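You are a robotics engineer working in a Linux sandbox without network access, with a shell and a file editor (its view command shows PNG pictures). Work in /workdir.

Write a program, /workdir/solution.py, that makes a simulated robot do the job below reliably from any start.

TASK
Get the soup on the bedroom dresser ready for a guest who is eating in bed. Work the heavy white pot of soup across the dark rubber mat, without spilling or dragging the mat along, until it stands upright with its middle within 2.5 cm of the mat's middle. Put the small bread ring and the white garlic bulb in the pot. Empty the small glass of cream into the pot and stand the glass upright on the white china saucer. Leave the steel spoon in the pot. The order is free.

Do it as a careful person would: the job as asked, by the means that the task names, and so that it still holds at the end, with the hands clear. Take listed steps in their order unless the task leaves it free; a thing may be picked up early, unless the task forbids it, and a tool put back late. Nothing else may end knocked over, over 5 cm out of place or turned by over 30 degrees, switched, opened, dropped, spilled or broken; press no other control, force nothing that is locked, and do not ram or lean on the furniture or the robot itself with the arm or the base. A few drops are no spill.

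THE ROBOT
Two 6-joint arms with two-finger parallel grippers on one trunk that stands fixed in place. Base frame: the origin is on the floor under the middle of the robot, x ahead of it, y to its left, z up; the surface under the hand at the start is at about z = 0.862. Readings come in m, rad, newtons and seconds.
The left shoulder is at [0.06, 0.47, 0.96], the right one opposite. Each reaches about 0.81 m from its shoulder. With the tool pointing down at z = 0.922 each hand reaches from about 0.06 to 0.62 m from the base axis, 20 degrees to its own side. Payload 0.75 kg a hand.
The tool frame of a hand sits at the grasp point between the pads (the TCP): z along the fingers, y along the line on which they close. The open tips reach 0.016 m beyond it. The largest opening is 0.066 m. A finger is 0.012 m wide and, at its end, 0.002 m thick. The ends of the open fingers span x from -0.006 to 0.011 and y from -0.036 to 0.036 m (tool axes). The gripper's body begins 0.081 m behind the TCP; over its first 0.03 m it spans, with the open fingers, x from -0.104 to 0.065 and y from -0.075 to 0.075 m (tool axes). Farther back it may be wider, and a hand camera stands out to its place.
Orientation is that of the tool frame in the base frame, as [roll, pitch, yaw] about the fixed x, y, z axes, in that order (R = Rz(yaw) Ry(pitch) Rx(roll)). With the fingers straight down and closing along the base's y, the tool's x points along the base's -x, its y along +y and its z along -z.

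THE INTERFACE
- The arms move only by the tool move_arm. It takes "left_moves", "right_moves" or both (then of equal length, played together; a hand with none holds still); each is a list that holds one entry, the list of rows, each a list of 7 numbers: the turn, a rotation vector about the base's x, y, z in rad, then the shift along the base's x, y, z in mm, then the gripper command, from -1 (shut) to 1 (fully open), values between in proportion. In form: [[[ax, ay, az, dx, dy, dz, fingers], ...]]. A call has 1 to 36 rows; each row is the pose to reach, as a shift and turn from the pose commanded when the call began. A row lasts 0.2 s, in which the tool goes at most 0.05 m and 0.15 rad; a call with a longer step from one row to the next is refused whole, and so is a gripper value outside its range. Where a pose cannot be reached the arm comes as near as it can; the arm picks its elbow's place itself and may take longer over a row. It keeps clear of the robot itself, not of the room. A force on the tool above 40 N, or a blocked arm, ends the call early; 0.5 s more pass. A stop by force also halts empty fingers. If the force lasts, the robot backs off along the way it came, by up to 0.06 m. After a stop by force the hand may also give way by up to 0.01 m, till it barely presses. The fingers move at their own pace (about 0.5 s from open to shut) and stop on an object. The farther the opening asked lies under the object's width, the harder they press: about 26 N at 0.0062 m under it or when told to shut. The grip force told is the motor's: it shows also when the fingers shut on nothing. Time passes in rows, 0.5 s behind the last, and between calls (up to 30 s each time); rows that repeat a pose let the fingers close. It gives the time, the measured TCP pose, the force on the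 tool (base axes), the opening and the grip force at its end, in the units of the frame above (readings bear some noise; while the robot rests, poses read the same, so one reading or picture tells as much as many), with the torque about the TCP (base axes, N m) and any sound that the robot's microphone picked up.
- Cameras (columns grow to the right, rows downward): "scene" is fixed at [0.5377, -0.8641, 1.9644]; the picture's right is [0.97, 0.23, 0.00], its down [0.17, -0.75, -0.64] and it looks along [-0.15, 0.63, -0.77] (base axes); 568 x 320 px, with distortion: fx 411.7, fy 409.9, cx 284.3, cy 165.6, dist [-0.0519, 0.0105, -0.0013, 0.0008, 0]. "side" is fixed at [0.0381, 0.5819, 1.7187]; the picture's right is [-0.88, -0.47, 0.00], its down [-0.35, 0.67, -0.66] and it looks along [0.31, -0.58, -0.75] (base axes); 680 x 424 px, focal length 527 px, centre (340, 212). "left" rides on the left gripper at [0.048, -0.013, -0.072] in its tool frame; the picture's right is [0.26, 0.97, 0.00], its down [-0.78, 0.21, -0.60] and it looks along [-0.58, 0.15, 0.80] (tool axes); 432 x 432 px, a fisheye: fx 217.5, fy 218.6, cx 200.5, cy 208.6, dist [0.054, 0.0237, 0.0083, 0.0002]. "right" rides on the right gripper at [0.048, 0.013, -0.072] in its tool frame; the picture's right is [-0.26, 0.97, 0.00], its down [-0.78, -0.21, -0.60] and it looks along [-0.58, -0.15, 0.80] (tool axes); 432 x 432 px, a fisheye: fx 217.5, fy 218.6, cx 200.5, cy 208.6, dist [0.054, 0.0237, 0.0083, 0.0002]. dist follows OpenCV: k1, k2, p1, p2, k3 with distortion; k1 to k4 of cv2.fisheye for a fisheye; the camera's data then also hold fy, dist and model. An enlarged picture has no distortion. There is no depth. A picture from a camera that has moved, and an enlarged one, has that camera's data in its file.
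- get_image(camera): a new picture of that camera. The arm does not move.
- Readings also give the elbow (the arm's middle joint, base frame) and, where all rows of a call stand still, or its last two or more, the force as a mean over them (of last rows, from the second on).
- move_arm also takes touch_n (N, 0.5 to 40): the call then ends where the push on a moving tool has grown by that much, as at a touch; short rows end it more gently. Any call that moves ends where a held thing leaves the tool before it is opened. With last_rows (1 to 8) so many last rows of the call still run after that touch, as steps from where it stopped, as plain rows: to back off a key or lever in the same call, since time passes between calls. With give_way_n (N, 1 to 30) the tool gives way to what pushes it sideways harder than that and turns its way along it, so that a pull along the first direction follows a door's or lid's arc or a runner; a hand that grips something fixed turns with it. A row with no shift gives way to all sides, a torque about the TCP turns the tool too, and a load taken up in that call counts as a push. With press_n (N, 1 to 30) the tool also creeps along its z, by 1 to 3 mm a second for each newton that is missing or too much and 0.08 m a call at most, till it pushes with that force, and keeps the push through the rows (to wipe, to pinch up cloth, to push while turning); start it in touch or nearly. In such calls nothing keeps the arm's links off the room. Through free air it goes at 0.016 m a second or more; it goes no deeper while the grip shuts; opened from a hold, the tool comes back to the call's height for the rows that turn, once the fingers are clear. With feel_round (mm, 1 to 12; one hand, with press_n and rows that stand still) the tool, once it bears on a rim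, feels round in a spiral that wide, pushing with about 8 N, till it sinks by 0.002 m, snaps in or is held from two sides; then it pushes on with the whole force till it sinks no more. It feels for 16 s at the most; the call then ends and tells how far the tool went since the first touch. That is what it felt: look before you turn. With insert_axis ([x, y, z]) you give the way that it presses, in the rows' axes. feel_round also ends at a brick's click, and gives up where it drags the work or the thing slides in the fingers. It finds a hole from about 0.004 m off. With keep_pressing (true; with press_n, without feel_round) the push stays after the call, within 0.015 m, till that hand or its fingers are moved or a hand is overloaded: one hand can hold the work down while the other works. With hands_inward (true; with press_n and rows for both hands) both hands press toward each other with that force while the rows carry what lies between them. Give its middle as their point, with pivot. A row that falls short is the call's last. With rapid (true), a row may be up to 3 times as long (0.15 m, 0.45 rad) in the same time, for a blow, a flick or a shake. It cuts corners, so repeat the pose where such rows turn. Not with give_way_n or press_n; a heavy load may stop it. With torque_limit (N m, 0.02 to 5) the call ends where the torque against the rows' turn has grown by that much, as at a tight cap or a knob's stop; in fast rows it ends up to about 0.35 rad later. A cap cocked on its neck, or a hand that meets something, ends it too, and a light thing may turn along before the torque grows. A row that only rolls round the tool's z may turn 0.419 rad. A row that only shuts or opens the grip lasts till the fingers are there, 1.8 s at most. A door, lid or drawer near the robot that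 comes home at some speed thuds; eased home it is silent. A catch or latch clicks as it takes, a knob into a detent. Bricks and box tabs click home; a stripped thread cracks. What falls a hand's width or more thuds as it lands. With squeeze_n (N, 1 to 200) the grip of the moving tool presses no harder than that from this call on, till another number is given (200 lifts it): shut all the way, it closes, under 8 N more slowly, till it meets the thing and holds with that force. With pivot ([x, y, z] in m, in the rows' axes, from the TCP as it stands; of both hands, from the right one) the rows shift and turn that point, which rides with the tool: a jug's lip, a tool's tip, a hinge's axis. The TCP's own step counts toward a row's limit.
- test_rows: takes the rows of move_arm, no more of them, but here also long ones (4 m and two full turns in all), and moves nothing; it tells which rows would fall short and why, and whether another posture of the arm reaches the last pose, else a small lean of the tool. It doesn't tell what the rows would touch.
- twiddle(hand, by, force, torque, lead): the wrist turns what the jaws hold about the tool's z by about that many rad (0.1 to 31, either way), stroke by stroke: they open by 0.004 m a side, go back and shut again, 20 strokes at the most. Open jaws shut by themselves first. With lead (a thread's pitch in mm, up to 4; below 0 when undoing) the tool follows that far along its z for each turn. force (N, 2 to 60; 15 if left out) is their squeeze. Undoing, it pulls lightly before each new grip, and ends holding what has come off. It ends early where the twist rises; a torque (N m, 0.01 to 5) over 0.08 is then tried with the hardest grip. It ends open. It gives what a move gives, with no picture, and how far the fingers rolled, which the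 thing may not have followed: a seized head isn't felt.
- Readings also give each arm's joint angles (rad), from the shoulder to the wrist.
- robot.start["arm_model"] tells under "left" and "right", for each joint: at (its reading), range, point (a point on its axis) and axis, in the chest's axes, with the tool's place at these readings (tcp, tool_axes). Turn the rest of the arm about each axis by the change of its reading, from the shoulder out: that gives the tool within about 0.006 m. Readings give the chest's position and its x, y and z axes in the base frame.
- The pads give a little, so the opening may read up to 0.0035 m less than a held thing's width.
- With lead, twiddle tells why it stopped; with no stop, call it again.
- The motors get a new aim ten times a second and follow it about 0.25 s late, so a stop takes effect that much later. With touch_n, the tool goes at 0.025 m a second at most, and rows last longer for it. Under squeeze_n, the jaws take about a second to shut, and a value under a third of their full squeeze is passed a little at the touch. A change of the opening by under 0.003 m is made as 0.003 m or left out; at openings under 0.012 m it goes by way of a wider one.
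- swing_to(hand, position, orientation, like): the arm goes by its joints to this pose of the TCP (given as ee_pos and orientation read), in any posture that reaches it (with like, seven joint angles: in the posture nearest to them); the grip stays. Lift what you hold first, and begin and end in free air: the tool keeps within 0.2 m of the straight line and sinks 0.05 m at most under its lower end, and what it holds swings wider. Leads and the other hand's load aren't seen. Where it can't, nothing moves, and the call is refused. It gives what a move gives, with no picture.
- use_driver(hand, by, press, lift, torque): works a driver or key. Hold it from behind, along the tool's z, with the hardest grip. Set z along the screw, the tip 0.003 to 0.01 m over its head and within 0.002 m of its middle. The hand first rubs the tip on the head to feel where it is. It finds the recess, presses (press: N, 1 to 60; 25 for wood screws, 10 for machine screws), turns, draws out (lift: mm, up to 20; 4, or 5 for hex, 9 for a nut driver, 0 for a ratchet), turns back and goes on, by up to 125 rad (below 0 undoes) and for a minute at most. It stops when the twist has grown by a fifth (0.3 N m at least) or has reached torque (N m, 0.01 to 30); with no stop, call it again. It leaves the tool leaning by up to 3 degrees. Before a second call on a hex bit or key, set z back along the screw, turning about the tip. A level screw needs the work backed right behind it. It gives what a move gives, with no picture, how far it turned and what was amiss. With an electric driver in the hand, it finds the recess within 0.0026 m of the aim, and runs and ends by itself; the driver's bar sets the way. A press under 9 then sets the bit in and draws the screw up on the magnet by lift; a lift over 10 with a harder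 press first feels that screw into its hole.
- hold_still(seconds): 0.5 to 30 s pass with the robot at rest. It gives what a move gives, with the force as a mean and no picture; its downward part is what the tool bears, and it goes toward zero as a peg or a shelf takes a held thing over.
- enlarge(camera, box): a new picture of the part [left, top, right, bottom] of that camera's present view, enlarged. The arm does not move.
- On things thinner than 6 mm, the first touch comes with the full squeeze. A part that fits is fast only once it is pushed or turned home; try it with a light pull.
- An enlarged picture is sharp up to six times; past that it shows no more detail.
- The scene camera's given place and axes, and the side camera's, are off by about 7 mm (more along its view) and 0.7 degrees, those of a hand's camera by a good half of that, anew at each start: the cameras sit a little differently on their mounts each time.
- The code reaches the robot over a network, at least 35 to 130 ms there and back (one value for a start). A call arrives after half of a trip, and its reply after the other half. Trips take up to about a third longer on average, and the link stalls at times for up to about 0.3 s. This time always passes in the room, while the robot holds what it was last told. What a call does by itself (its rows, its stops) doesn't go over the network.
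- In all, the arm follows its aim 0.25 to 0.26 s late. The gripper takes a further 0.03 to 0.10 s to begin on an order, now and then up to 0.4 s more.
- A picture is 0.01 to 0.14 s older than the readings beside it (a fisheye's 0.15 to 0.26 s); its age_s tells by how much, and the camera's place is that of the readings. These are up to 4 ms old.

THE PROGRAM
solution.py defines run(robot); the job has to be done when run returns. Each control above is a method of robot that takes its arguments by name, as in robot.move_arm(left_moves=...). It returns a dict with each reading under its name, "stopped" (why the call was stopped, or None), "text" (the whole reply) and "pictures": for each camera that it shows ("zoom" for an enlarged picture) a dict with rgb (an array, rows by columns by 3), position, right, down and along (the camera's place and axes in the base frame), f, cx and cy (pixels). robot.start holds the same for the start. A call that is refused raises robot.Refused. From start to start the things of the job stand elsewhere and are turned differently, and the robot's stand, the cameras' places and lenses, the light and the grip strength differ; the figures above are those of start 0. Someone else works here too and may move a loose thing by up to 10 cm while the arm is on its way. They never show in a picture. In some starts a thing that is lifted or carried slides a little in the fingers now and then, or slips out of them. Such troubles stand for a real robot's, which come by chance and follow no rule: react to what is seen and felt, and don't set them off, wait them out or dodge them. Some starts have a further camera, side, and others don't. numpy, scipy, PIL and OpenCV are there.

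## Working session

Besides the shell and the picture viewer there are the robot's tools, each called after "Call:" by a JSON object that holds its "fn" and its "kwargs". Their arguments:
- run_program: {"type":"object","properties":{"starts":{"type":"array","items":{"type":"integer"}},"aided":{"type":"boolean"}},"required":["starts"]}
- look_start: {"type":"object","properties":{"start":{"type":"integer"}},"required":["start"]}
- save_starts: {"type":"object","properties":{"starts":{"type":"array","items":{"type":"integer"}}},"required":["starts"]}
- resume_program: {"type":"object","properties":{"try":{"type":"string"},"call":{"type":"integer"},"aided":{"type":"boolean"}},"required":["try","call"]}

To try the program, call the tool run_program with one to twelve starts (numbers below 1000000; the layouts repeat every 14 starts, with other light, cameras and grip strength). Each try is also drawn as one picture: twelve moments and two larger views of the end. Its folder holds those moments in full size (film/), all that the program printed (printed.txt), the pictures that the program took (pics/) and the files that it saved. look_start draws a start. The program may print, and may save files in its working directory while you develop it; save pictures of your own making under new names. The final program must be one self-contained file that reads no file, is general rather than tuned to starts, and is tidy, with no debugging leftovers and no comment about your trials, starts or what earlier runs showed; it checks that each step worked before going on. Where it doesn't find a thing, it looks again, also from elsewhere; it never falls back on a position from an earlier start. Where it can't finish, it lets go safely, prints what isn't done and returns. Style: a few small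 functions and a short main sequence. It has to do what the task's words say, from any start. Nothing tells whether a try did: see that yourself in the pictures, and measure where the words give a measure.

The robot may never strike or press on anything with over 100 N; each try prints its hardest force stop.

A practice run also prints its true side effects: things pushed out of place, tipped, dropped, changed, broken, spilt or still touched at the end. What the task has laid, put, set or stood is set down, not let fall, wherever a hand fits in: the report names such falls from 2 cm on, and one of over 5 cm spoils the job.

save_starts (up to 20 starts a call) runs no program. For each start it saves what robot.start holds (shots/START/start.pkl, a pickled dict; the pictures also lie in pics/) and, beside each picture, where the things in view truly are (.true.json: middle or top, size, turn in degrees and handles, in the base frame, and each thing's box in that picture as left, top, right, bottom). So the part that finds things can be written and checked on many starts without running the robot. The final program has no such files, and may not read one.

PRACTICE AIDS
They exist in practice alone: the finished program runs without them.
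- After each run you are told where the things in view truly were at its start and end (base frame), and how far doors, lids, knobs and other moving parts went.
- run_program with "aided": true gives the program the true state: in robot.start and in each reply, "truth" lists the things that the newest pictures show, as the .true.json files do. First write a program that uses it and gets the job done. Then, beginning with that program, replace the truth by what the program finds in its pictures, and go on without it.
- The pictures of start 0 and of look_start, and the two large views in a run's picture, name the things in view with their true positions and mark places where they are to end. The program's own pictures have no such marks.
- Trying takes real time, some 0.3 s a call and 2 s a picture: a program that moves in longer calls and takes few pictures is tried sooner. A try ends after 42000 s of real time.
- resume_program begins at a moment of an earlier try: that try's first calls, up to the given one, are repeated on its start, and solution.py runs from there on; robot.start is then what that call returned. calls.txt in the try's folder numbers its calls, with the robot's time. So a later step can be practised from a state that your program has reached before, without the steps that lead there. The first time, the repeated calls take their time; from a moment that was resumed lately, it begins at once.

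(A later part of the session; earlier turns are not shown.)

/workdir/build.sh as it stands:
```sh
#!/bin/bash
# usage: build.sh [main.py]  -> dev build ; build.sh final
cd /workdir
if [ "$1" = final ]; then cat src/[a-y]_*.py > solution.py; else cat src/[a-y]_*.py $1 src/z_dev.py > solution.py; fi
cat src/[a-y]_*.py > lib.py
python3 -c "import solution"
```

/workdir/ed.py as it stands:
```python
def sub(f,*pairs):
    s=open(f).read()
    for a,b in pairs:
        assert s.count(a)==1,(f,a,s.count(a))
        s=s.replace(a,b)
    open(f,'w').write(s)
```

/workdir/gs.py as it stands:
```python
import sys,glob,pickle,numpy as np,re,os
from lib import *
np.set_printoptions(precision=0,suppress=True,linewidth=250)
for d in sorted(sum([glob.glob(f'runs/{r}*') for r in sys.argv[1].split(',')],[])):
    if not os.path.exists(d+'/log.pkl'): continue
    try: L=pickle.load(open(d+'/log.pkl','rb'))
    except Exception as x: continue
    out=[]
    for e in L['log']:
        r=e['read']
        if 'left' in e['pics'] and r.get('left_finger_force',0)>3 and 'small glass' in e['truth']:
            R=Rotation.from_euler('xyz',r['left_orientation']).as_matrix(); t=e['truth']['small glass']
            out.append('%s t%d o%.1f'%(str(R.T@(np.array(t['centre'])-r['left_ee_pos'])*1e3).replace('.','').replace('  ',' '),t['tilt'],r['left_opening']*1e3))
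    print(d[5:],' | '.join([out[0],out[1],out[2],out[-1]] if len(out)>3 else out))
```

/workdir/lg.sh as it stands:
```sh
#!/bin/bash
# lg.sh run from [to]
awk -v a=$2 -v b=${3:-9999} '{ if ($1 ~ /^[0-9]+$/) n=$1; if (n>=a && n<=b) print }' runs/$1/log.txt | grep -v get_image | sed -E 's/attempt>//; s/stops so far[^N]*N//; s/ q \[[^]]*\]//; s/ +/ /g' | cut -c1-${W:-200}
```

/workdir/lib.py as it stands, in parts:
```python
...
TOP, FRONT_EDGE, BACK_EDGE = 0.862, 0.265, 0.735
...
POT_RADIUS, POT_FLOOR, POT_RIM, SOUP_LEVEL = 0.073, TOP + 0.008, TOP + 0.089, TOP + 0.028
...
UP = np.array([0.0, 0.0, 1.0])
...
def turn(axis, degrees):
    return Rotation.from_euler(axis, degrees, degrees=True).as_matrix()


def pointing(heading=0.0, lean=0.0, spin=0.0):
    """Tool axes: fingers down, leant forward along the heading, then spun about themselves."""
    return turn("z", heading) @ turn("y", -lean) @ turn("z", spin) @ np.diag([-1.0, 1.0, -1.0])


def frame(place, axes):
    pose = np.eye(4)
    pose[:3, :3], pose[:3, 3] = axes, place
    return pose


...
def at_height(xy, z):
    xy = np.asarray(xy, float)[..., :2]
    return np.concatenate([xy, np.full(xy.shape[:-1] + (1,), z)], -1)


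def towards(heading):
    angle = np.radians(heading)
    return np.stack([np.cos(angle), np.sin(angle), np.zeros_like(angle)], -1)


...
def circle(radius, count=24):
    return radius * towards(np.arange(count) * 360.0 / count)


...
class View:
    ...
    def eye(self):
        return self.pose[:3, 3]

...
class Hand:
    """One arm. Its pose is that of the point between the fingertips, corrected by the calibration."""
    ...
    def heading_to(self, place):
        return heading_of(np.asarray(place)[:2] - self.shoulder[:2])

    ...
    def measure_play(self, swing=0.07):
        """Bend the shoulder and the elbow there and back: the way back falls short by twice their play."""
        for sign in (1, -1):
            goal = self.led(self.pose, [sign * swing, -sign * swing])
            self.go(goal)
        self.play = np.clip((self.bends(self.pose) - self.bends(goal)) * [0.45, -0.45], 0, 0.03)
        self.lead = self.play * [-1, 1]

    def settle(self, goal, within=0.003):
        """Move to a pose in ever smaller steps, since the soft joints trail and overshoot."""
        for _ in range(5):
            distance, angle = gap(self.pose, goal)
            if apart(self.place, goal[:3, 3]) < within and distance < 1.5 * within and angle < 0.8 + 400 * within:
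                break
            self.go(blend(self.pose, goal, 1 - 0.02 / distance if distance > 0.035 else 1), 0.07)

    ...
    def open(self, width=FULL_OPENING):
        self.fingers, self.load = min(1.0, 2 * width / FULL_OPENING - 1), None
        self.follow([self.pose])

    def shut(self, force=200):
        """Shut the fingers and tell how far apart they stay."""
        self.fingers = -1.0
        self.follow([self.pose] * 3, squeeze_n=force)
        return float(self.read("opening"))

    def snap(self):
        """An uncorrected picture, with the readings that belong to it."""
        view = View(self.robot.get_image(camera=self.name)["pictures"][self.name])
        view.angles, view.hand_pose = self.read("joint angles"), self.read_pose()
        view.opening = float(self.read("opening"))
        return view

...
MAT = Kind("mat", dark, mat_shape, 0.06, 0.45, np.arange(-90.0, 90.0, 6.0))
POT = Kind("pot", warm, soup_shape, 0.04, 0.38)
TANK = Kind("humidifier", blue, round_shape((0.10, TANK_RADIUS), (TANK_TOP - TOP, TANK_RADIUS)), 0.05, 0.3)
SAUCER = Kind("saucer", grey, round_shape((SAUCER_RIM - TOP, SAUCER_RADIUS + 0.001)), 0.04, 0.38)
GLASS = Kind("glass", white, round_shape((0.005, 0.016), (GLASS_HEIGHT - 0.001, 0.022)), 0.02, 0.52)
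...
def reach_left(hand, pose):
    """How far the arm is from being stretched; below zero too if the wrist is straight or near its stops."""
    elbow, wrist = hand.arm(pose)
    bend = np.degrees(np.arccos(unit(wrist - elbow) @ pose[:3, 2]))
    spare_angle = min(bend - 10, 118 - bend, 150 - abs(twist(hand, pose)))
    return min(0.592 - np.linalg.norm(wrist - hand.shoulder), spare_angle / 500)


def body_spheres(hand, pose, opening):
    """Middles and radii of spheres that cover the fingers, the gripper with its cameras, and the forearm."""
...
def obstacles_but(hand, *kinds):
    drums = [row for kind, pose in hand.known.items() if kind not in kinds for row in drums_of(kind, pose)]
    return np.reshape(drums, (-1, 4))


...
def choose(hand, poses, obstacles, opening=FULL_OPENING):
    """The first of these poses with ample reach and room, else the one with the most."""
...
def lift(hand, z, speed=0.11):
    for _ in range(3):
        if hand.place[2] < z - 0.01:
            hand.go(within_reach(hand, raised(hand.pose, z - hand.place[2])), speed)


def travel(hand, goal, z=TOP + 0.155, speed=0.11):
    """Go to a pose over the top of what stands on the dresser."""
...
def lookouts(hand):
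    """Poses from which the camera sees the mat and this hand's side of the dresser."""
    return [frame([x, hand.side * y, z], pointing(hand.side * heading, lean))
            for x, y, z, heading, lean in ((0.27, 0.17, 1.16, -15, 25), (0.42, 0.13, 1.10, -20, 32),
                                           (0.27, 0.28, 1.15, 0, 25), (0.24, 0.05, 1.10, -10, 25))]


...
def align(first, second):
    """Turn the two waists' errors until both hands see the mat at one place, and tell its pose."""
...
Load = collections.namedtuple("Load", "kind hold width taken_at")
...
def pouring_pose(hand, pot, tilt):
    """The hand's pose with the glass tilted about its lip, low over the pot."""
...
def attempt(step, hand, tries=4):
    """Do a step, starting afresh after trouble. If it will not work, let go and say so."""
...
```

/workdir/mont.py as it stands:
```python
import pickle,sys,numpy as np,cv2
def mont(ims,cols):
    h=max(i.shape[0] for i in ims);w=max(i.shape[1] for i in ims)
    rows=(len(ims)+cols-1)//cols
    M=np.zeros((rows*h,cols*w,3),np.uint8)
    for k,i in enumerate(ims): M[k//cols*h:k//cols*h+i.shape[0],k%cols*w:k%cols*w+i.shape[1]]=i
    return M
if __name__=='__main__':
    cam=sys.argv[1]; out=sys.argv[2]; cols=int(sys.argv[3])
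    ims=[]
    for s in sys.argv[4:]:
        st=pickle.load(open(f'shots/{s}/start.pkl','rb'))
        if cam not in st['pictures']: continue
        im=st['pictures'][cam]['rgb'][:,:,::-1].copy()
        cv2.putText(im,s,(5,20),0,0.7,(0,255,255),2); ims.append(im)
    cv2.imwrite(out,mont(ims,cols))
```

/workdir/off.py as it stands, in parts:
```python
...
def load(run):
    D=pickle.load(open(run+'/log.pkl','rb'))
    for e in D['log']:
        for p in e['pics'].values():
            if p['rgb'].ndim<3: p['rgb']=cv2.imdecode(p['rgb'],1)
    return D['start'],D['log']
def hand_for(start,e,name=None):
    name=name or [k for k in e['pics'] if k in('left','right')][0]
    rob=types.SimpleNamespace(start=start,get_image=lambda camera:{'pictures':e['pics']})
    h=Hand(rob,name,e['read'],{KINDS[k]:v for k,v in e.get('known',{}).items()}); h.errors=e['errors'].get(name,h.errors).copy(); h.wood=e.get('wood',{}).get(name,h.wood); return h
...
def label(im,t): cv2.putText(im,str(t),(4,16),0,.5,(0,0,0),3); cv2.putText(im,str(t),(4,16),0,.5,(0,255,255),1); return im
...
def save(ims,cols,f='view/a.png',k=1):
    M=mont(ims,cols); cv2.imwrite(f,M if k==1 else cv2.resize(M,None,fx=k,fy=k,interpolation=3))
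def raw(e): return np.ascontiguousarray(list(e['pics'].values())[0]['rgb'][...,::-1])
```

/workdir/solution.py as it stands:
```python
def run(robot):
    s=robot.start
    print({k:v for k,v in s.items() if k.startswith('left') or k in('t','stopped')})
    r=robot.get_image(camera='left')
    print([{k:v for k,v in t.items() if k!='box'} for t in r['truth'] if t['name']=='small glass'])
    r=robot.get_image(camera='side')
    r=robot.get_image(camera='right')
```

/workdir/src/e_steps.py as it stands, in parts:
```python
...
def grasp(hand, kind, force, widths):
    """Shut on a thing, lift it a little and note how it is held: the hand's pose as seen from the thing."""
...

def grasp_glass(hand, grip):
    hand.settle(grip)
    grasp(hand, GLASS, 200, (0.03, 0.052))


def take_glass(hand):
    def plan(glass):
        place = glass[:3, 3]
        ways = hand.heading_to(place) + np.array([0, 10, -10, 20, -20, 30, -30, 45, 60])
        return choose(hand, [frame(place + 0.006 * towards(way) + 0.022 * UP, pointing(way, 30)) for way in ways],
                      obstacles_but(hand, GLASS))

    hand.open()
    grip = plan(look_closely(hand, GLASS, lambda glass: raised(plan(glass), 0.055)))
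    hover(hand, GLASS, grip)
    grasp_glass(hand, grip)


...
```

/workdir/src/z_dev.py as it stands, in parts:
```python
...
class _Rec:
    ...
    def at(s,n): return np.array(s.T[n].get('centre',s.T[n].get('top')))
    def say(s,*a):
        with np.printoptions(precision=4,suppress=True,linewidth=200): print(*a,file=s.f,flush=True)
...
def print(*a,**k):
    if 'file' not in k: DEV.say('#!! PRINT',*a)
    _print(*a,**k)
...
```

```bash
cd /workdir && sed -i 's/    out=\[\]/    if not isinstance(L,dict): continue\n    out=[]/' gs.py && python3 gs.py 00,01 2>&1 | tail -70
```

```text
004_start12 
004_start4 
004_start7 
004_start8 
005_start0 
006_start0 [ 4 5 13] t2 o37.2 | [ 2 10 12] t3 o37.2 | [0 8 9] t25 o37.2 | [ 2 7 12] t0 o37.2
008_start1 [ 0 -3 6] t0 o40.0 | [ 2 -5 6] t1 o40.0 | [ 4 -2 8] t59 o39.8 | [-1 -3 0] t1 o36.0
008_start4 [8 0 8] t0 o38.9 | [8 1 8] t1 o38.9 | [7 2 9] t59 o38.6 | [ 7 -0 7] t0 o38.6
008_start8 [ 5 5 10] t0 o38.9 | [ 3 6 10] t2 o38.9 | [-1 4 7] t58 o38.9 | [ 2 4 10] t0 o38.6
009_start12 [5 1 2] t1 o38.9 | [6 1 2] t1 o38.9 | [6 2 1] t4 o38.6 | [6 1 0] t0 o38.1
009_start2 [7 6 9] t1 o39.4 | [ 7 8 10] t1 o39.4 | [6 7 9] t5 o39.4 | [ 4 9 10] t0 o38.9
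009_start3 [ 4 -2 0] t1 o37.1 | [ 7 -4 0] t0 o37.1 | [ 4 -4 -3] t3 o35.7 | [ 5 -1 -3] t11 o35.7
009_start5 [ -4 -10  3] t1 o37.2 | [ -0 -13  2] t1 o37.2 | [ 1 -12  2] t4 o37.2 | [ 4 -9 1] t0 o36.9
009_start6 [-2 -6 3] t0 o38.4 | [ -1 -10  3] t1 o38.4 | [ -0 -10  4] t4 o38.4 | [-1 -5 2] t0 o38.0
009_start9 [-2 -6 5] t0 o39.2 | [-3 -7 6] t1 o39.2 | [-2 -6 7] t3 o38.8 | [-2 -5 6] t0 o38.8
010_start16 [10 6 4] t0 o38.2 | [10 8 4] t1 o38.2 | [10 7 4] t1 o37.4 | [10 8 0] t0 o36.3
010_start21 [7 5 4] t0 o38.4 | [8 5 7] t1 o38.2 | [8 5 6] t1 o37.1 | [7 9 6] t0 o36.8
010_start24 [ 0 -2 3] t1 o39.1 | [ 2 -3 3] t1 o39.1 | [ 2 -4 2] t0 o38.9 | [ 4 -1 1] t0 o37.3
010_start25 [ 1 -3 -1] t1 o38.2 | [ 4 -6 -3] t0 o38.2 | [ 4 -6 -3] t1 o38.0 | [ 3 -3 -2] t0 o38.0
010_start26 [9 1 5] t0 o39.3 | [10 1 4] t0 o38.6 | [11 2 1] t2 o37.6 | [12 0 2] t1 o37.3
010_start27 [5 4 4] t1 o37.0 | [6 4 6] t2 o37.0 | [7 4 5] t1 o36.8 | [5 8 6] t0 o36.8
011_start18 [ 8 1 10] t0 o39.3 | [ 8 1 10] t1 o39.3 | [ 8 1 11] t1 o39.0 | [9 0 8] t0 o38.4
011_start24 [ 2 -2 3] t1 o39.1 | [10 -4 11] t2 o39.3 | [10 -4 11] t2 o38.6 | [11 -2 10] t0 o38.6
011_start25 [-1 -4 -1] t2 o38.8 | [ 4 -6 -3] t1 o37.2 | [ 3 -6 -4] t1 o37.0 | [ 2 -3 -2] t0 o37.0
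011_start3 [ 9 -2 2] t1 o37.4 | [12 -4 -0] t4 o36.7 | [12 -4 -1] t4 o36.4 | [13 -1 -3] t4 o35.7
012_start18 [3 1 6] t0 o38.9 | [3 1 7] t2 o38.9 | [3 1 6] t1 o38.2 | [ 3 -1 3] t0 o36.7
012_start24 [ 2 -3 4] t1 o39.1 | [ 3 -3 3] t2 o38.4 | [ 4 -4 -2] t4 o36.1 | [ 2 -1 -3] t6 o35.9
012_start25 [-1 -4 -1] t1 o38.4 | [ 8 -6 6] t1 o39.6 | [ 7 -6 7] t1 o39.4 | [ 7 -2 8] t1 o39.2
012_start3 [ 4 -2 1] t1 o37.1 | [ 5 -4 1] t0 o37.1 | [ 6 -5 1] t0 o37.1 | [ 6 -1 1] t0 o37.1
013_start19 [ -3 -10 -1] t1 o36.6 | [ 0 -12 -2] t1 o36.6 | [ -2 -13 -5] t5 o35.5 | [ 2 -10 -5] t2 o35.9
013_start22 [9 3 9] t1 o38.3 | [ 7 6 10] t2 o38.3 | [8 6 8] t1 o36.8 | [5 4 7] t1 o36.8
013_start23 [ 1 -6 5] t0 o39.5 | [ 1 -7 7] t1 o39.5 | [ 1 -7 7] t0 o39.3 | [ 2 -5 5] t0 o39.2
014_start28 [6 5 9] t1 o36.9 | [ 4 10 9] t2 o36.9 | [ 5 10 8] t0 o36.7 | [2 7 9] t0 o36.7
014_start30 [12 6 3] t0 o38.0 | [11 8 4] t1 o38.0 | [12 7 4] t0 o37.8 | [10 8 4] t0 o37.8
014_start31 [ 1 -2 3] t0 o37.4 | [ 4 -4 3] t1 o37.4 | [ 5 -4 2] t0 o37.4 | [ 5 -1 3] t0 o37.1
014_start32 [5 0 6] t0 o38.8 | [5 0 8] t2 o38.8 | [5 1 7] t0 o38.8 | [ 5 -0 6] t0 o38.8
014_start33 [ 2 -10 -2] t0 o36.8 | [ 5 -12 -5] t4 o36.2 | [ 6 -12 -5] t4 o35.8 | [11 -9 -6] t0 o35.8
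014_start34 [ 3 -6 4] t1 o38.5 | [ 4 -11  4] t0 o38.5 | [ 5 -10  5] t1 o38.2 | [ 4 -6 3] t0 o37.8
014_start35 [7 5 4] t0 o38.4 | [9 5 5] t1 o38.4 | [8 4 6] t0 o38.1 | [8 8 6] t0 o37.8
015_start29 [ 5 -3 2] t1 o38.5 | [ 6 -5 1] t1 o38.5 | [ 7 -5 2] t0 o38.5 | [ 7 -3 1] t1 o38.5
015_start36 [10 4 10] t1 o39.1 | [10 5 10] t2 o38.4 | [11 6 8] t3 o37.2 | [8 4 7] t0 o37.2
015_start37 [-4 -6 5] t0 o37.8 | [-5 -6 7] t2 o37.8 | [-5 -6 7] t1 o37.6 | [-3 -6 4] t0 o37.3
015_start38 [ 7 -2 5] t1 o39.2 | [ 8 -4 5] t1 o39.2 | [ 8 -4 5] t0 o39.0 | [ 8 -1 4] t1 o39.0
015_start39 [ 2 -4 -0] t1 o38.4 | [ 4 -6 -2] t0 o38.4 | [ 5 -6 -2] t1 o38.4 | [ 4 -2 -1] t0 o38.0
015_start40 [3 0 3] t1 o39.4 | [3 2 2] t1 o39.4 | [4 1 1] t1 o38.6 | [3 1 1] t0 o38.6
015_start41 [7 5 5] t0 o37.5 | [8 3 6] t4 o37.0 | [9 4 6] t3 o37.0 | [7 7 5] t1 o37.0
017_start47 [-1 -9 -2] t1 o36.9 | [ -1 -10 -2] t1 o36.9 | [ -1 -10 -2] t1 o36.9 | [ 3 -12 -3] t1 o36.9
```

```bash
cd /workdir && cat > gw.py <<'E'
from off import *
ims=[]
for r in sys.argv[1:]:
    start,L=load('runs/'+r)
    E=[e for e in L if 'left' in e['pics'] and e['read'].get('left_finger_force',0)>3]
    ims.append(label(cv2.resize(raw(E[1])[80:310,100:310],None,fx=1.45,fy=1.45,interpolation=3),r+' %.1f>%.1f'%(E[0]['read']['left_opening']*1e3,E[1]['read']['left_opening']*1e3)))
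save(ims,5,'/tmp/a.png')
E
python3 gw.py 011_start3 014_start33 015_start41 010_start26 012_start24 015_start36 011_start25 011_start24 012_start25 012_start3 013_start19 014_start28 014_start31 015_start38 015_start40
```

```text
(no output)
```

View /tmp/a.png

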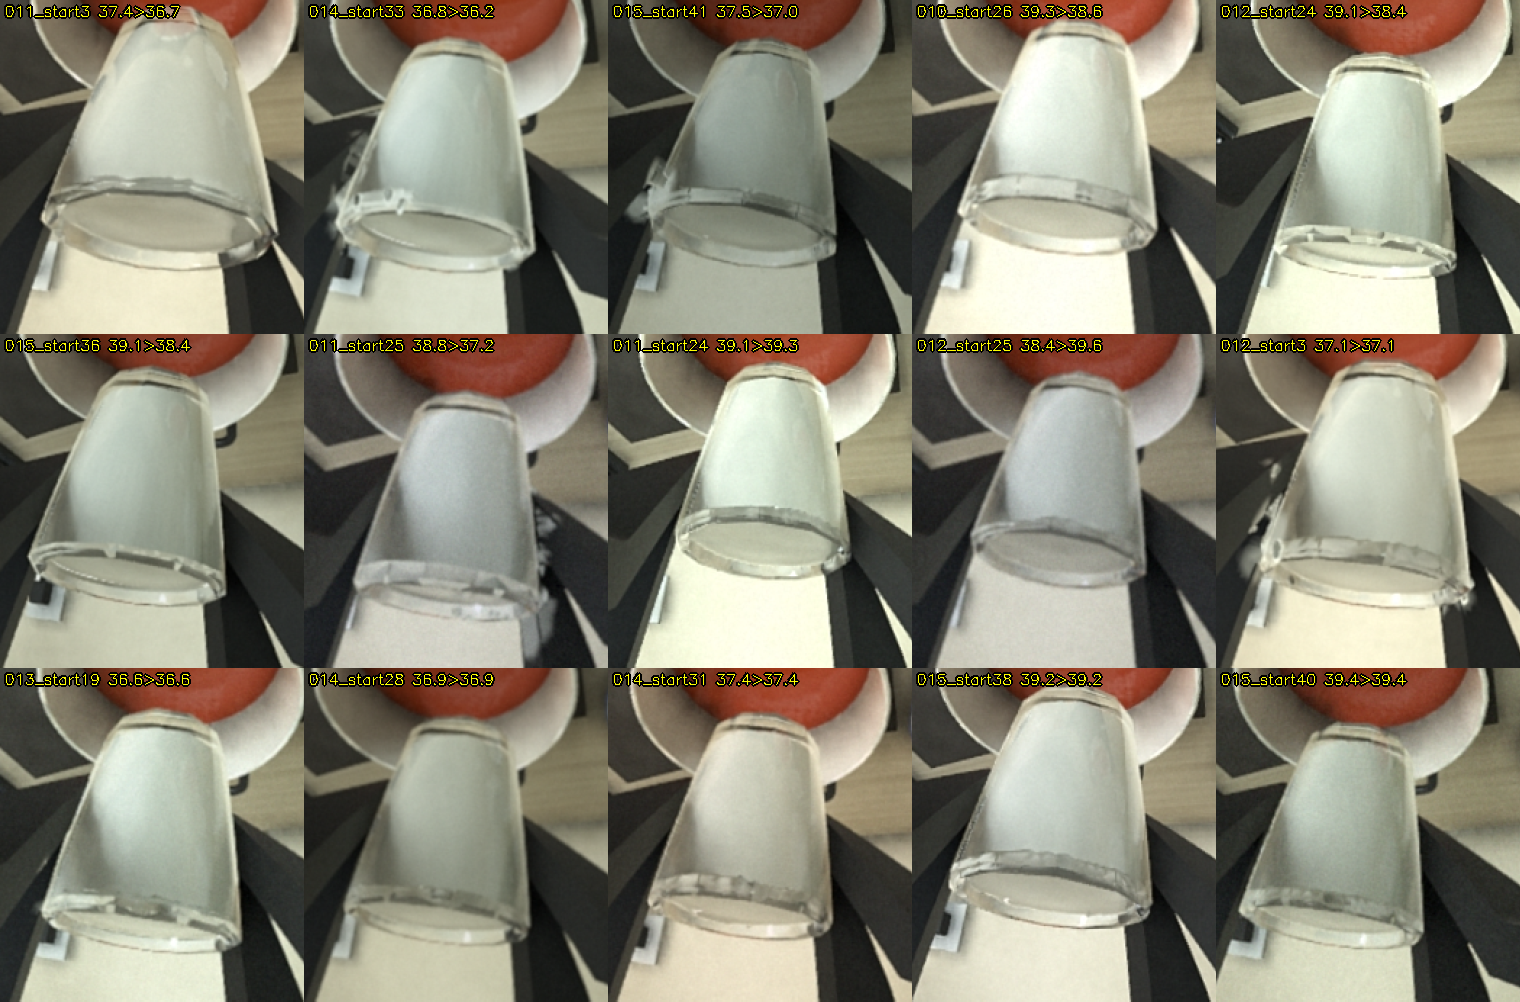

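```bash
cd /workdir && python3 - <<'E'
from off import *
start,L=load('runs/017_start47'); e=L[-1]
k=[x for x in L if 'glass' in x['known']][-1]['known']
open('st47.py','w').write('''
def setup47(robot):
    readings, known = dict(robot.start), {}
    robot.start.setdefault("arm_model",%r)
    h=Hand(robot,"left",readings,known)
    h.errors=np.array(%r); h.wood=np.array(%r); h.play=np.array([.012,.012]); h.lead=np.array([.006,0.])
    K=%r
    for kd in (MAT,POT,TANK,SAUCER,GLASS): known[kd]=np.array(K[kd.name])
    return h
'''%(start['arm_model'],e['errors']['left'].tolist(),e['wood']['left'].tolist(),{a:b.tolist() for a,b in k.items()}))
E
cat > pg2.py <<'E'

def gt(): DEV.say('#G',{k:v for k,v in DEV.T.get('small glass',{}).items() if k not in('box','name','size')})
def run(robot):
    h=setup47(robot)
    p0=h.pose
    lift(h,TOP+.16); h.measure_play(); DEV.say('#play',h.play); h.settle(p0)
    place=h.known[GLASS][:3,3]; way=h.heading_to(place)
    h.snap(); t0=DEV.at('small glass')
    for ahead in (.006,0,-.006):
        for z in (.022,.016,.028,.034,.040):
            p=place+at_height(DEV.at('small glass')-t0,0)
            g=frame(p+ahead*towards(way)+z*UP,pointing(way,30))
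            h.settle(g,.002)
            a=h.shut(4); b=h.shut(200); h.snap(); gt()
            p=place+at_height(DEV.at('small glass')-t0,0)
            DEV.say('#R',ahead,z,'tip',turn('z',-way)@(h.place-p)*1e3,'open',a,b)
            h.open(b+.006); h.open()
E
cat st47.py pg2.py > /tmp/m.py; ./build.sh /tmp/m.py
```

```text
(no output)
```

Call:
{"fn": "resume_program", "kwargs": {"try": "016_start47", "call": 44, "aided": true}}

```text
start 47: the program ran to its end; ended at 223 s after 104 calls; force stops 0; side effects: none; picture: runs/022_start47/film.png
truly, at the start (base frame, m): small enamel pot middle [0.42, -0.02, 0.908], turned 0.0 degrees; bar mat middle [0.42, -0.1, 0.864], turned -90.0 degrees; hard bread ring middle [0.435, -0.364, 0.867], turned -1.0 degrees; small pot top [0.42, -0.02, 0.87], turned 0.0 degrees; garlic middle [0.362, -0.414, 0.882], turned -105.0 degrees; small glass middle [0.309, 0.149, 0.89], turned -27.0 degrees; saucer top [0.51, 0.15, 0.866], turned -90.0 degrees; soup spoon middle [0.591, -0.117, 0.866], turned -90.0 degrees; humidifier dial middle [0.375, 0.37, 0.906], turned to 0.0 degrees (shut 0.0, open 90.0); lid middle [0.6, 0.5, 1.055], turned -90.0 degrees; air humidifier middle [0.494, 0.35, 1.009], turned -90.0 degrees; bottle of soft water middle [0.6, 0.5, 0.961], turned -90.0 degrees; radio volume knob middle [0.599, -0.349, 1.445], turned to 0.0 degrees (shut 0.0, open 270.0); battery charger middle [0.525, -0.35, 0.877], turned -90.0 degrees; battery charger left spring contact middle [0.566, -0.331, 0.888], slid to -0.0 (shut 0.0, open 0.004); radio tuning knob middle [0.599, -0.389, 1.445], turned to 0.0 degrees (shut 0.0, open 270.0)
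truly, at the end (base frame, m): small enamel pot middle [0.42, -0.02, 0.908], turned 0.0 degrees; bar mat middle [0.42, -0.1, 0.864], turned -90.0 degrees; hard bread ring middle [0.435, -0.364, 0.867], turned -1.0 degrees; small pot top [0.42, -0.02, 0.87], turned 0.0 degrees; garlic middle [0.362, -0.414, 0.882], turned -105.0 degrees; small glass middle [0.28, 0.121, 0.89], turned -26.0 degrees; saucer top [0.51, 0.15, 0.866], turned -90.0 degrees; soup spoon middle [0.591, -0.117, 0.866], turned -90.0 degrees; saucer middle [0.51, 0.15, 0.872], turned -90.0 degrees; humidifier dial middle [0.375, 0.37, 0.906], turned to 0.0 degrees (shut 0.0, open 90.0); left dresser top drawer middle [0.423, 0.195, 0.705], slid to 0.0 (shut 0.0, open 0.3); air humidifier middle [0.494, 0.35, 1.009], turned -90.0 degrees; battery charger middle [0.525, -0.35, 0.877], turned -90.0 degrees; air humidifier cord middle [0.668, 0.278, 0.899]; battery charger middle spring contact middle [0.566, -0.35, 0.888], slid to -0.0 (shut 0.0, open 0.004); battery charger right spring contact middle [0.566, -0.369, 0.888], slid to -0.0 (shut 0.0, open 0.004)
truly, parts that move: humidifier dial turns from 0 (shut) to 90 (open) degrees: 0 at the start, 0 to 0 on the way, 0 at the end; radio volume knob turns from 0 (shut) to 270 (open) degrees: 0 at the start, 0 to 0 on the way, 0 at the end; battery charger left spring contact slides from 0 (shut) to 4 (open) mm: -0 at the start, -0 to -0 on the way, -0 at the end; radio tuning knob turns from 0 (shut) to 270 (open) degrees: 0 at the start, 0 to 0 on the way, 0 at the end; battery charger middle spring contact slides from 0 (shut) to 4 (open) mm: -0 at the start, -0 to -0 on the way, -0 at the end; battery charger right spring contact slides from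 0 (shut) to 4 (open) mm: -0 at the start, -0 to -0 on the way, -0 at the end; left dresser top drawer slides from 0 (shut) to 300 (open) mm: 0 at the start, 0 to 0 on the way, 0 at the end
```

```bash
cd /workdir && grep '^#' runs/022_start47/log.txt | cut -c1-110 | paste - - | head -40;  W=200 ./lg.sh 022_start47 1 22
```

```text
#play [0.0045 0.0008]	#G {'centre': [0.308, 0.148, 0.89], 'yaw': -28.0, 'tilt': 0, 'foot_top_z': [0.862, 0.917]}
#R 0.006 0.022 tip [ 5.5577  2.4999 19.8251] open 0.0376 0.0369	#G {'centre': [0.306, 0.146, 0.89], 'yaw': -27.0, 'tilt': 0, 'foot_top_z': [0.862, 0.917]}
#R 0.006 0.016 tip [ 3.6316  2.7013 11.9356] open 0.0372 0.0365	#G {'centre': [0.304, 0.145, 0.89], 'yaw': -29.0, 'tilt': 1, 'foot_top_z': [0.862, 0.918]}
#R 0.006 0.028 tip [ 7.0142  2.6491 31.5579] open 0.0395 0.0391	#G {'centre': [0.302, 0.143, 0.89], 'yaw': -32.0, 'tilt': 1, 'foot_top_z': [0.862, 0.918]}
#R 0.006 0.034 tip [ 5.4109  2.0479 36.0645] open 0.0407 0.0399	#G {'centre': [0.301, 0.142, 0.89], 'yaw': -31.0, 'tilt': 1, 'foot_top_z': [0.862, 0.918]}
#R 0.006 0.04 tip [ 4.0999  1.3419 41.0063] open 0.0414 0.041	#G {'centre': [0.298, 0.14, 0.89], 'yaw': -31.0, 'tilt': 0, 'foot_top_z': [0.862, 0.918]}
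#R 0 0.022 tip [-1.057   3.0402 19.8979] open 0.0376 0.0372	#G {'centre': [0.296, 0.138, 0.89], 'yaw': -31.0, 'tilt': 0, 'foot_top_z': [0.862, 0.917]}
#R 0 0.016 tip [ 1.5947  2.8625 15.1881] open 0.0369 0.0365	#G {'centre': [0.295, 0.136, 0.89], 'yaw': -31.0, 'tilt': 1, 'foot_top_z': [0.862, 0.918]}
#R 0 0.028 tip [ 0.9813  2.1495 29.4041] open 0.0391 0.0388	#G {'centre': [0.292, 0.133, 0.89], 'yaw': -32.0, 'tilt': 0, 'foot_top_z': [0.862, 0.918]}
#R 0 0.034 tip [-0.2612  2.1677 36.7022] open 0.0407 0.0399	#G {'centre': [0.29, 0.131, 0.89], 'yaw': -31.0, 'tilt': 0, 'foot_top_z': [0.862, 0.917]}
#R 0 0.04 tip [-0.1297  2.5226 41.4786] open 0.0414 0.0407	#G {'centre': [0.287, 0.128, 0.89], 'yaw': -29.0, 'tilt': 0, 'foot_top_z': [0.862, 0.917]}
#R -0.006 0.022 tip [-6.4681  2.9896 20.2099] open 0.0376 0.0372	#G {'centre': [0.285, 0.127, 0.89], 'yaw': -29.0, 'tilt': 0, 'foot_top_z': [0.862, 0.917]}
#R -0.006 0.016 tip [-5.9614  2.2357 15.0113] open 0.0369 0.0361	#G {'centre': [0.284, 0.125, 0.89], 'yaw': -27.0, 'tilt': 0, 'foot_top_z': [0.862, 0.918]}
#R -0.006 0.028 tip [-6.7931  1.8402 28.8007] open 0.0391 0.0388	#G {'centre': [0.281, 0.122, 0.89], 'yaw': -27.0, 'tilt': 0, 'foot_top_z': [0.862, 0.918]}
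#R -0.006 0.034 tip [-4.979   1.653  35.8257] open 0.0403 0.0399	#G {'centre': [0.279, 0.12, 0.89], 'yaw': -26.0, 'tilt': 1, 'foot_top_z': [0.862, 0.918]}
#R -0.006 0.04 tip [-5.9879  1.8575 40.0837] open 0.0414 0.0407	
1 81.5 lift l 7 d [1.0, -1.3, 108.9] tip [0.3243 0.1333 1.0207] e [2, -6, -1] F [0.3, -0.6, -9.1] o 0.0661 0.1
2 82.7 measure_play l 3 d [16.0, -20.4, -8.0] tip [0.3367 0.115 1.0271] e [-1, -2, 9] F [-9.3, 10.4, -5.0] o 0.0661 0.1
3 83.9 measure_play l 3 d [-16.3, 20.8, 6.6] tip [0.3252 0.1313 1.0259] e [2, 0, -3] F [9.8, -11.9, 2.8] o 0.0661 0.1
#play [0.0045 0.0008]
4 86.1 settle l 8 d [-2.6, 6.2, -84.3] tip [0.3209 0.1402 0.9541] e [-2, 3, 9] F [1.0, -1.2, 8.0] o 0.0661 0.1
5 87.7 settle l 5 d [0.8, -0.9, -29.1] tip [0.3226 0.1383 0.9251] e [1, -1, 0] F [0.8, -1.7, 7.5] o 0.0661 0.1
7 89.4 settle l 4 d [0.2, -0.5, -22.6] tip [0.3224 0.1386 0.9017] e [0, 1, -2] F [1.8, -0.5, 7.7] o 0.0661 0.2
8 90.8 settle l 4 d [0.3, -1.0, -19.4] tip [0.3237 0.137 0.8834] e [1, 0, -1] F [1.3, -2.2, 7.1] o 0.0661 0.1
9 93.8 shut l 3 d [0.0, 0.0, 0.0] tip [0.3243 0.1383 0.8818] e [1, 1, -2] F [-1.1, 1.9, 5.5] o 0.0376 3.6
10 95.0 shut l 3 d [0.0, 0.0, 0.0] tip [0.3239 0.1379 0.8818] e [0, 0, 0] F [1.7, -2.0, 6.8] o 0.0369 23.6
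#G {'centre': [0.308, 0.148, 0.89], 'yaw': -28.0, 'tilt': 0, 'foot_top_z': [0.862, 0.917]}
#R 0.006 0.022 tip [ 5.5577 2.4999 19.8251] open 0.0376 0.0369
12 96.2 open l 1 d [0.0, 0.0, 0.0] tip [0.3243 0.1383 0.8806] e [0, 0, -1] F [2.8, -2.1, 5.5] o 0.0429 0.1
13 97.2 open l 1 d [0.0, 0.0, 0.0] tip [0.3238 0.1379 0.8806] e [-1, 0, 0] F [0.5, -2.6, 5.1] o 0.0661 0.1
14 98.5 settle l 3 d [-2.5, -0.9, -6.6] tip [0.3218 0.1375 0.8755] e [0, 2, -3] F [1.1, -0.8, 6.9] o 0.0661 0.1
15 101.9 shut l 3 d [0.0, 0.0, 0.0] tip [0.3205 0.1374 0.8739] e [-1, 0, -2] F [1.3, -1.9, 3.6] o 0.0372 4.2
16 103.1 shut l 3 d [0.0, 0.0, 0.0] tip [0.3208 0.1375 0.8739] e [0, 0, 0] F [-0.5, 0.1, 5.6] o 0.0365 23.2
#G {'centre': [0.306, 0.146, 0.89], 'yaw': -27.0, 'tilt': 0, 'foot_top_z': [0.862, 0.917]}
#R 0.006 0.016 tip [ 3.6316 2.7013 11.9356] open 0.0372 0.0365
18 104.3 open l 1 d [0.0, 0.0, 0.0] tip [0.3204 0.1374 0.8738] e [0, 0, 0] F [0.6, -2.2, 4.0] o 0.0426 0.1
19 105.3 open l 1 d [0.0, 0.0, 0.0] tip [0.3207 0.1377 0.8736] e [0, 0, 0] F [1.3, 0.5, 6.4] o 0.0661 0.0
20 106.8 settle l 4 d [-0.4, -2.9, 17.7] tip [0.3172 0.1387 0.8743] e [-3, 4, -16] F [1.0, 0.6, -10.8] o 0.0661 0.1
21 108.2 settle l 4 d [3.0, -3.8, 15.7] tip [0.3197 0.1342 0.8914] e [0, -1, 1] F [0.7, -2.0, -10.1] o 0.0661 0.0
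22 111.4 shut l 3 d [0.0, 0.0, 0.0] tip [0.3208 0.1338 0.8935] e [1, 0, 2] F [-0.4, 0.1, -4.2] o 0.0395 5.0
```

```bash
cd /workdir && cat > pc.py <<'E'
from off import *
start,L=load('runs/017_start47'); e=L[-1]; h=hand_for(start,e)
for poty in(.03,-.02):
  pot=frame([.42,poty,TOP],np.eye(3))
  for ahead,z in((.006,.022),(0,.029)):
    h.load=Load(GLASS,frame([ahead,0,z],pointing(0,30)),.04,None)
    out=[]
    for t in(0,20,40,55,70,85,95,106):
        P=pouring_pose(h,pot,t); pts,rad=body_spheres(h,P,.039)
        rim=at_height(pot[:3,3],POT_RIM)+circle(POT_RADIUS,180)
        # dense body
        from itertools import combinations
        C=pts[32:52]; D=np.vstack([np.linspace(a,b,8) for a,b in combinations(C,2)]+[np.linspace(a,b,8) for s in(0,16) for a,b in combinations(pts[s:s+16],2)]+[np.linspace(a,b,8) for a,b in combinations(pts[52:60],2)])
        d=np.linalg.norm(D[:,None]-rim,axis=-1).min(); d2=(np.linalg.norm(pts[60:,None]-rim,axis=-1).min(1)-rad[60:]).min()
        out.append('%d:%.0f/%.0f r%.0f'%(t,d*1e3,d2*1e3,reach_left(h,P)*1e3))
    print(poty,ahead,z,'  '.join(out))
E
python3 pc.py; python3 - <<'E'
from off import *
start,L=load('runs/022_start47')
save([label(raw(e)[40:330,60:350].copy(),i) for i,e in enumerate(L) if i in(1,3,6,8,9,13,14,15)],4,'/tmp/a.png',1.2)
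E
```

```text
0.03 0.006 0.022 0:35/52 r81  20:35/71 r64  40:41/95 r57  55:46/107 r68  70:47/98 r89  85:46/90 r85  95:43/84 r81  106:37/76 r47
0.03 0 0.029 0:38/60 r82  20:38/79 r65  40:44/103 r58  55:49/114 r69  70:51/105 r91  85:49/97 r87  95:47/90 r83  106:44/82 r49
-0.02 0.006 0.022 0:35/52 r54  20:35/71 r28  40:41/95 r21  55:46/107 r31  70:47/98 r52  85:46/90 r80  95:43/84 r79  106:37/76 r45
-0.02 0 0.029 0:38/60 r56  20:38/79 r29  40:44/103 r22  55:49/114 r32  70:51/105 r55  85:49/97 r84  95:47/90 r80  106:44/82 r46
```

View /tmp/a.png

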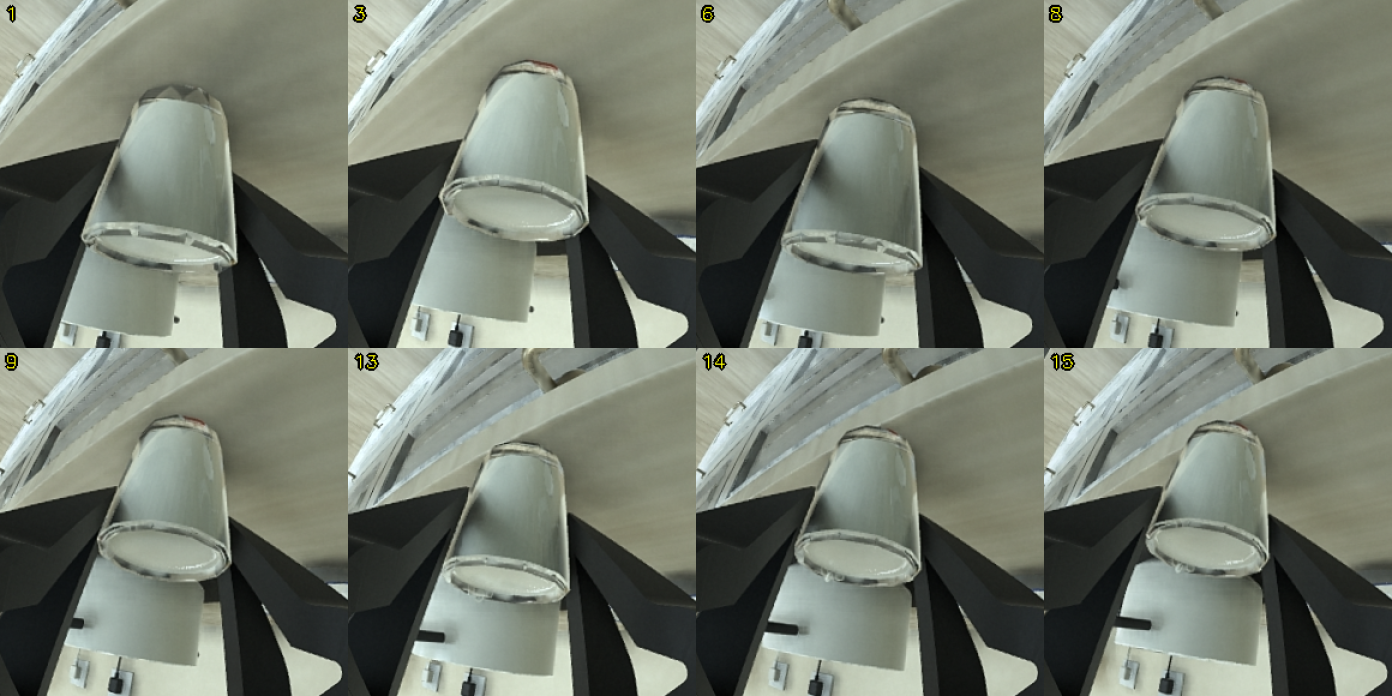

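```bash
cd /workdir && python3 - <<'E'
from ed import sub
sub('src/e_steps.py',('''def grasp_glass(hand, grip):
    hand.settle(grip)
    grasp(''','''def grasp_glass(hand, grip):
    """Shut softly first: quick fingers would make the cream slop."""
    hand.settle(grip)
    hand.shut(4)
    grasp('''),
('''def take_glass(hand):
    def plan(glass):
        place = glass[:3, 3]
        ways = hand.heading_to(place) + np.array([0, 10, -10, 20, -20, 30, -30, 45, 60])
        return choose(hand, [frame(place + 0.006 * towards(way) + 0.022 * UP, pointing(way, 30)) for way in ways],
                      obstacles_but(hand, GLASS))
''','''def take_glass(hand):
    """Grip the glass just over its centre of mass, so that its weight does not tip it in the fingers."""
    def plan(glass):
        place = glass[:3, 3] + 0.03 * UP
        ways = hand.heading_to(place) + np.array([0, 10, -10, 20, -20, 30, -30, 45, 60])
        return choose(hand, [frame(place, pointing(way, 30)) for way in ways], obstacles_but(hand, GLASS))
'''))
E
cat > pg3.py <<'E'

def run(robot):
    readings, known = dict(robot.start), {}
    left, right = (Hand(robot, name, readings, known) for name in ("left", "right"))
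    attempt(calibrate, right, 2); attempt(calibrate, left, 2)
    known[MAT] = align(right, left)
    for step in (look_round, pour_cream, stand_glass, park):
        attempt(step, left)
    travel(left,lookouts(left)[0]); left.snap()
E
./build.sh pg3.py
```

```text
(no output)
```

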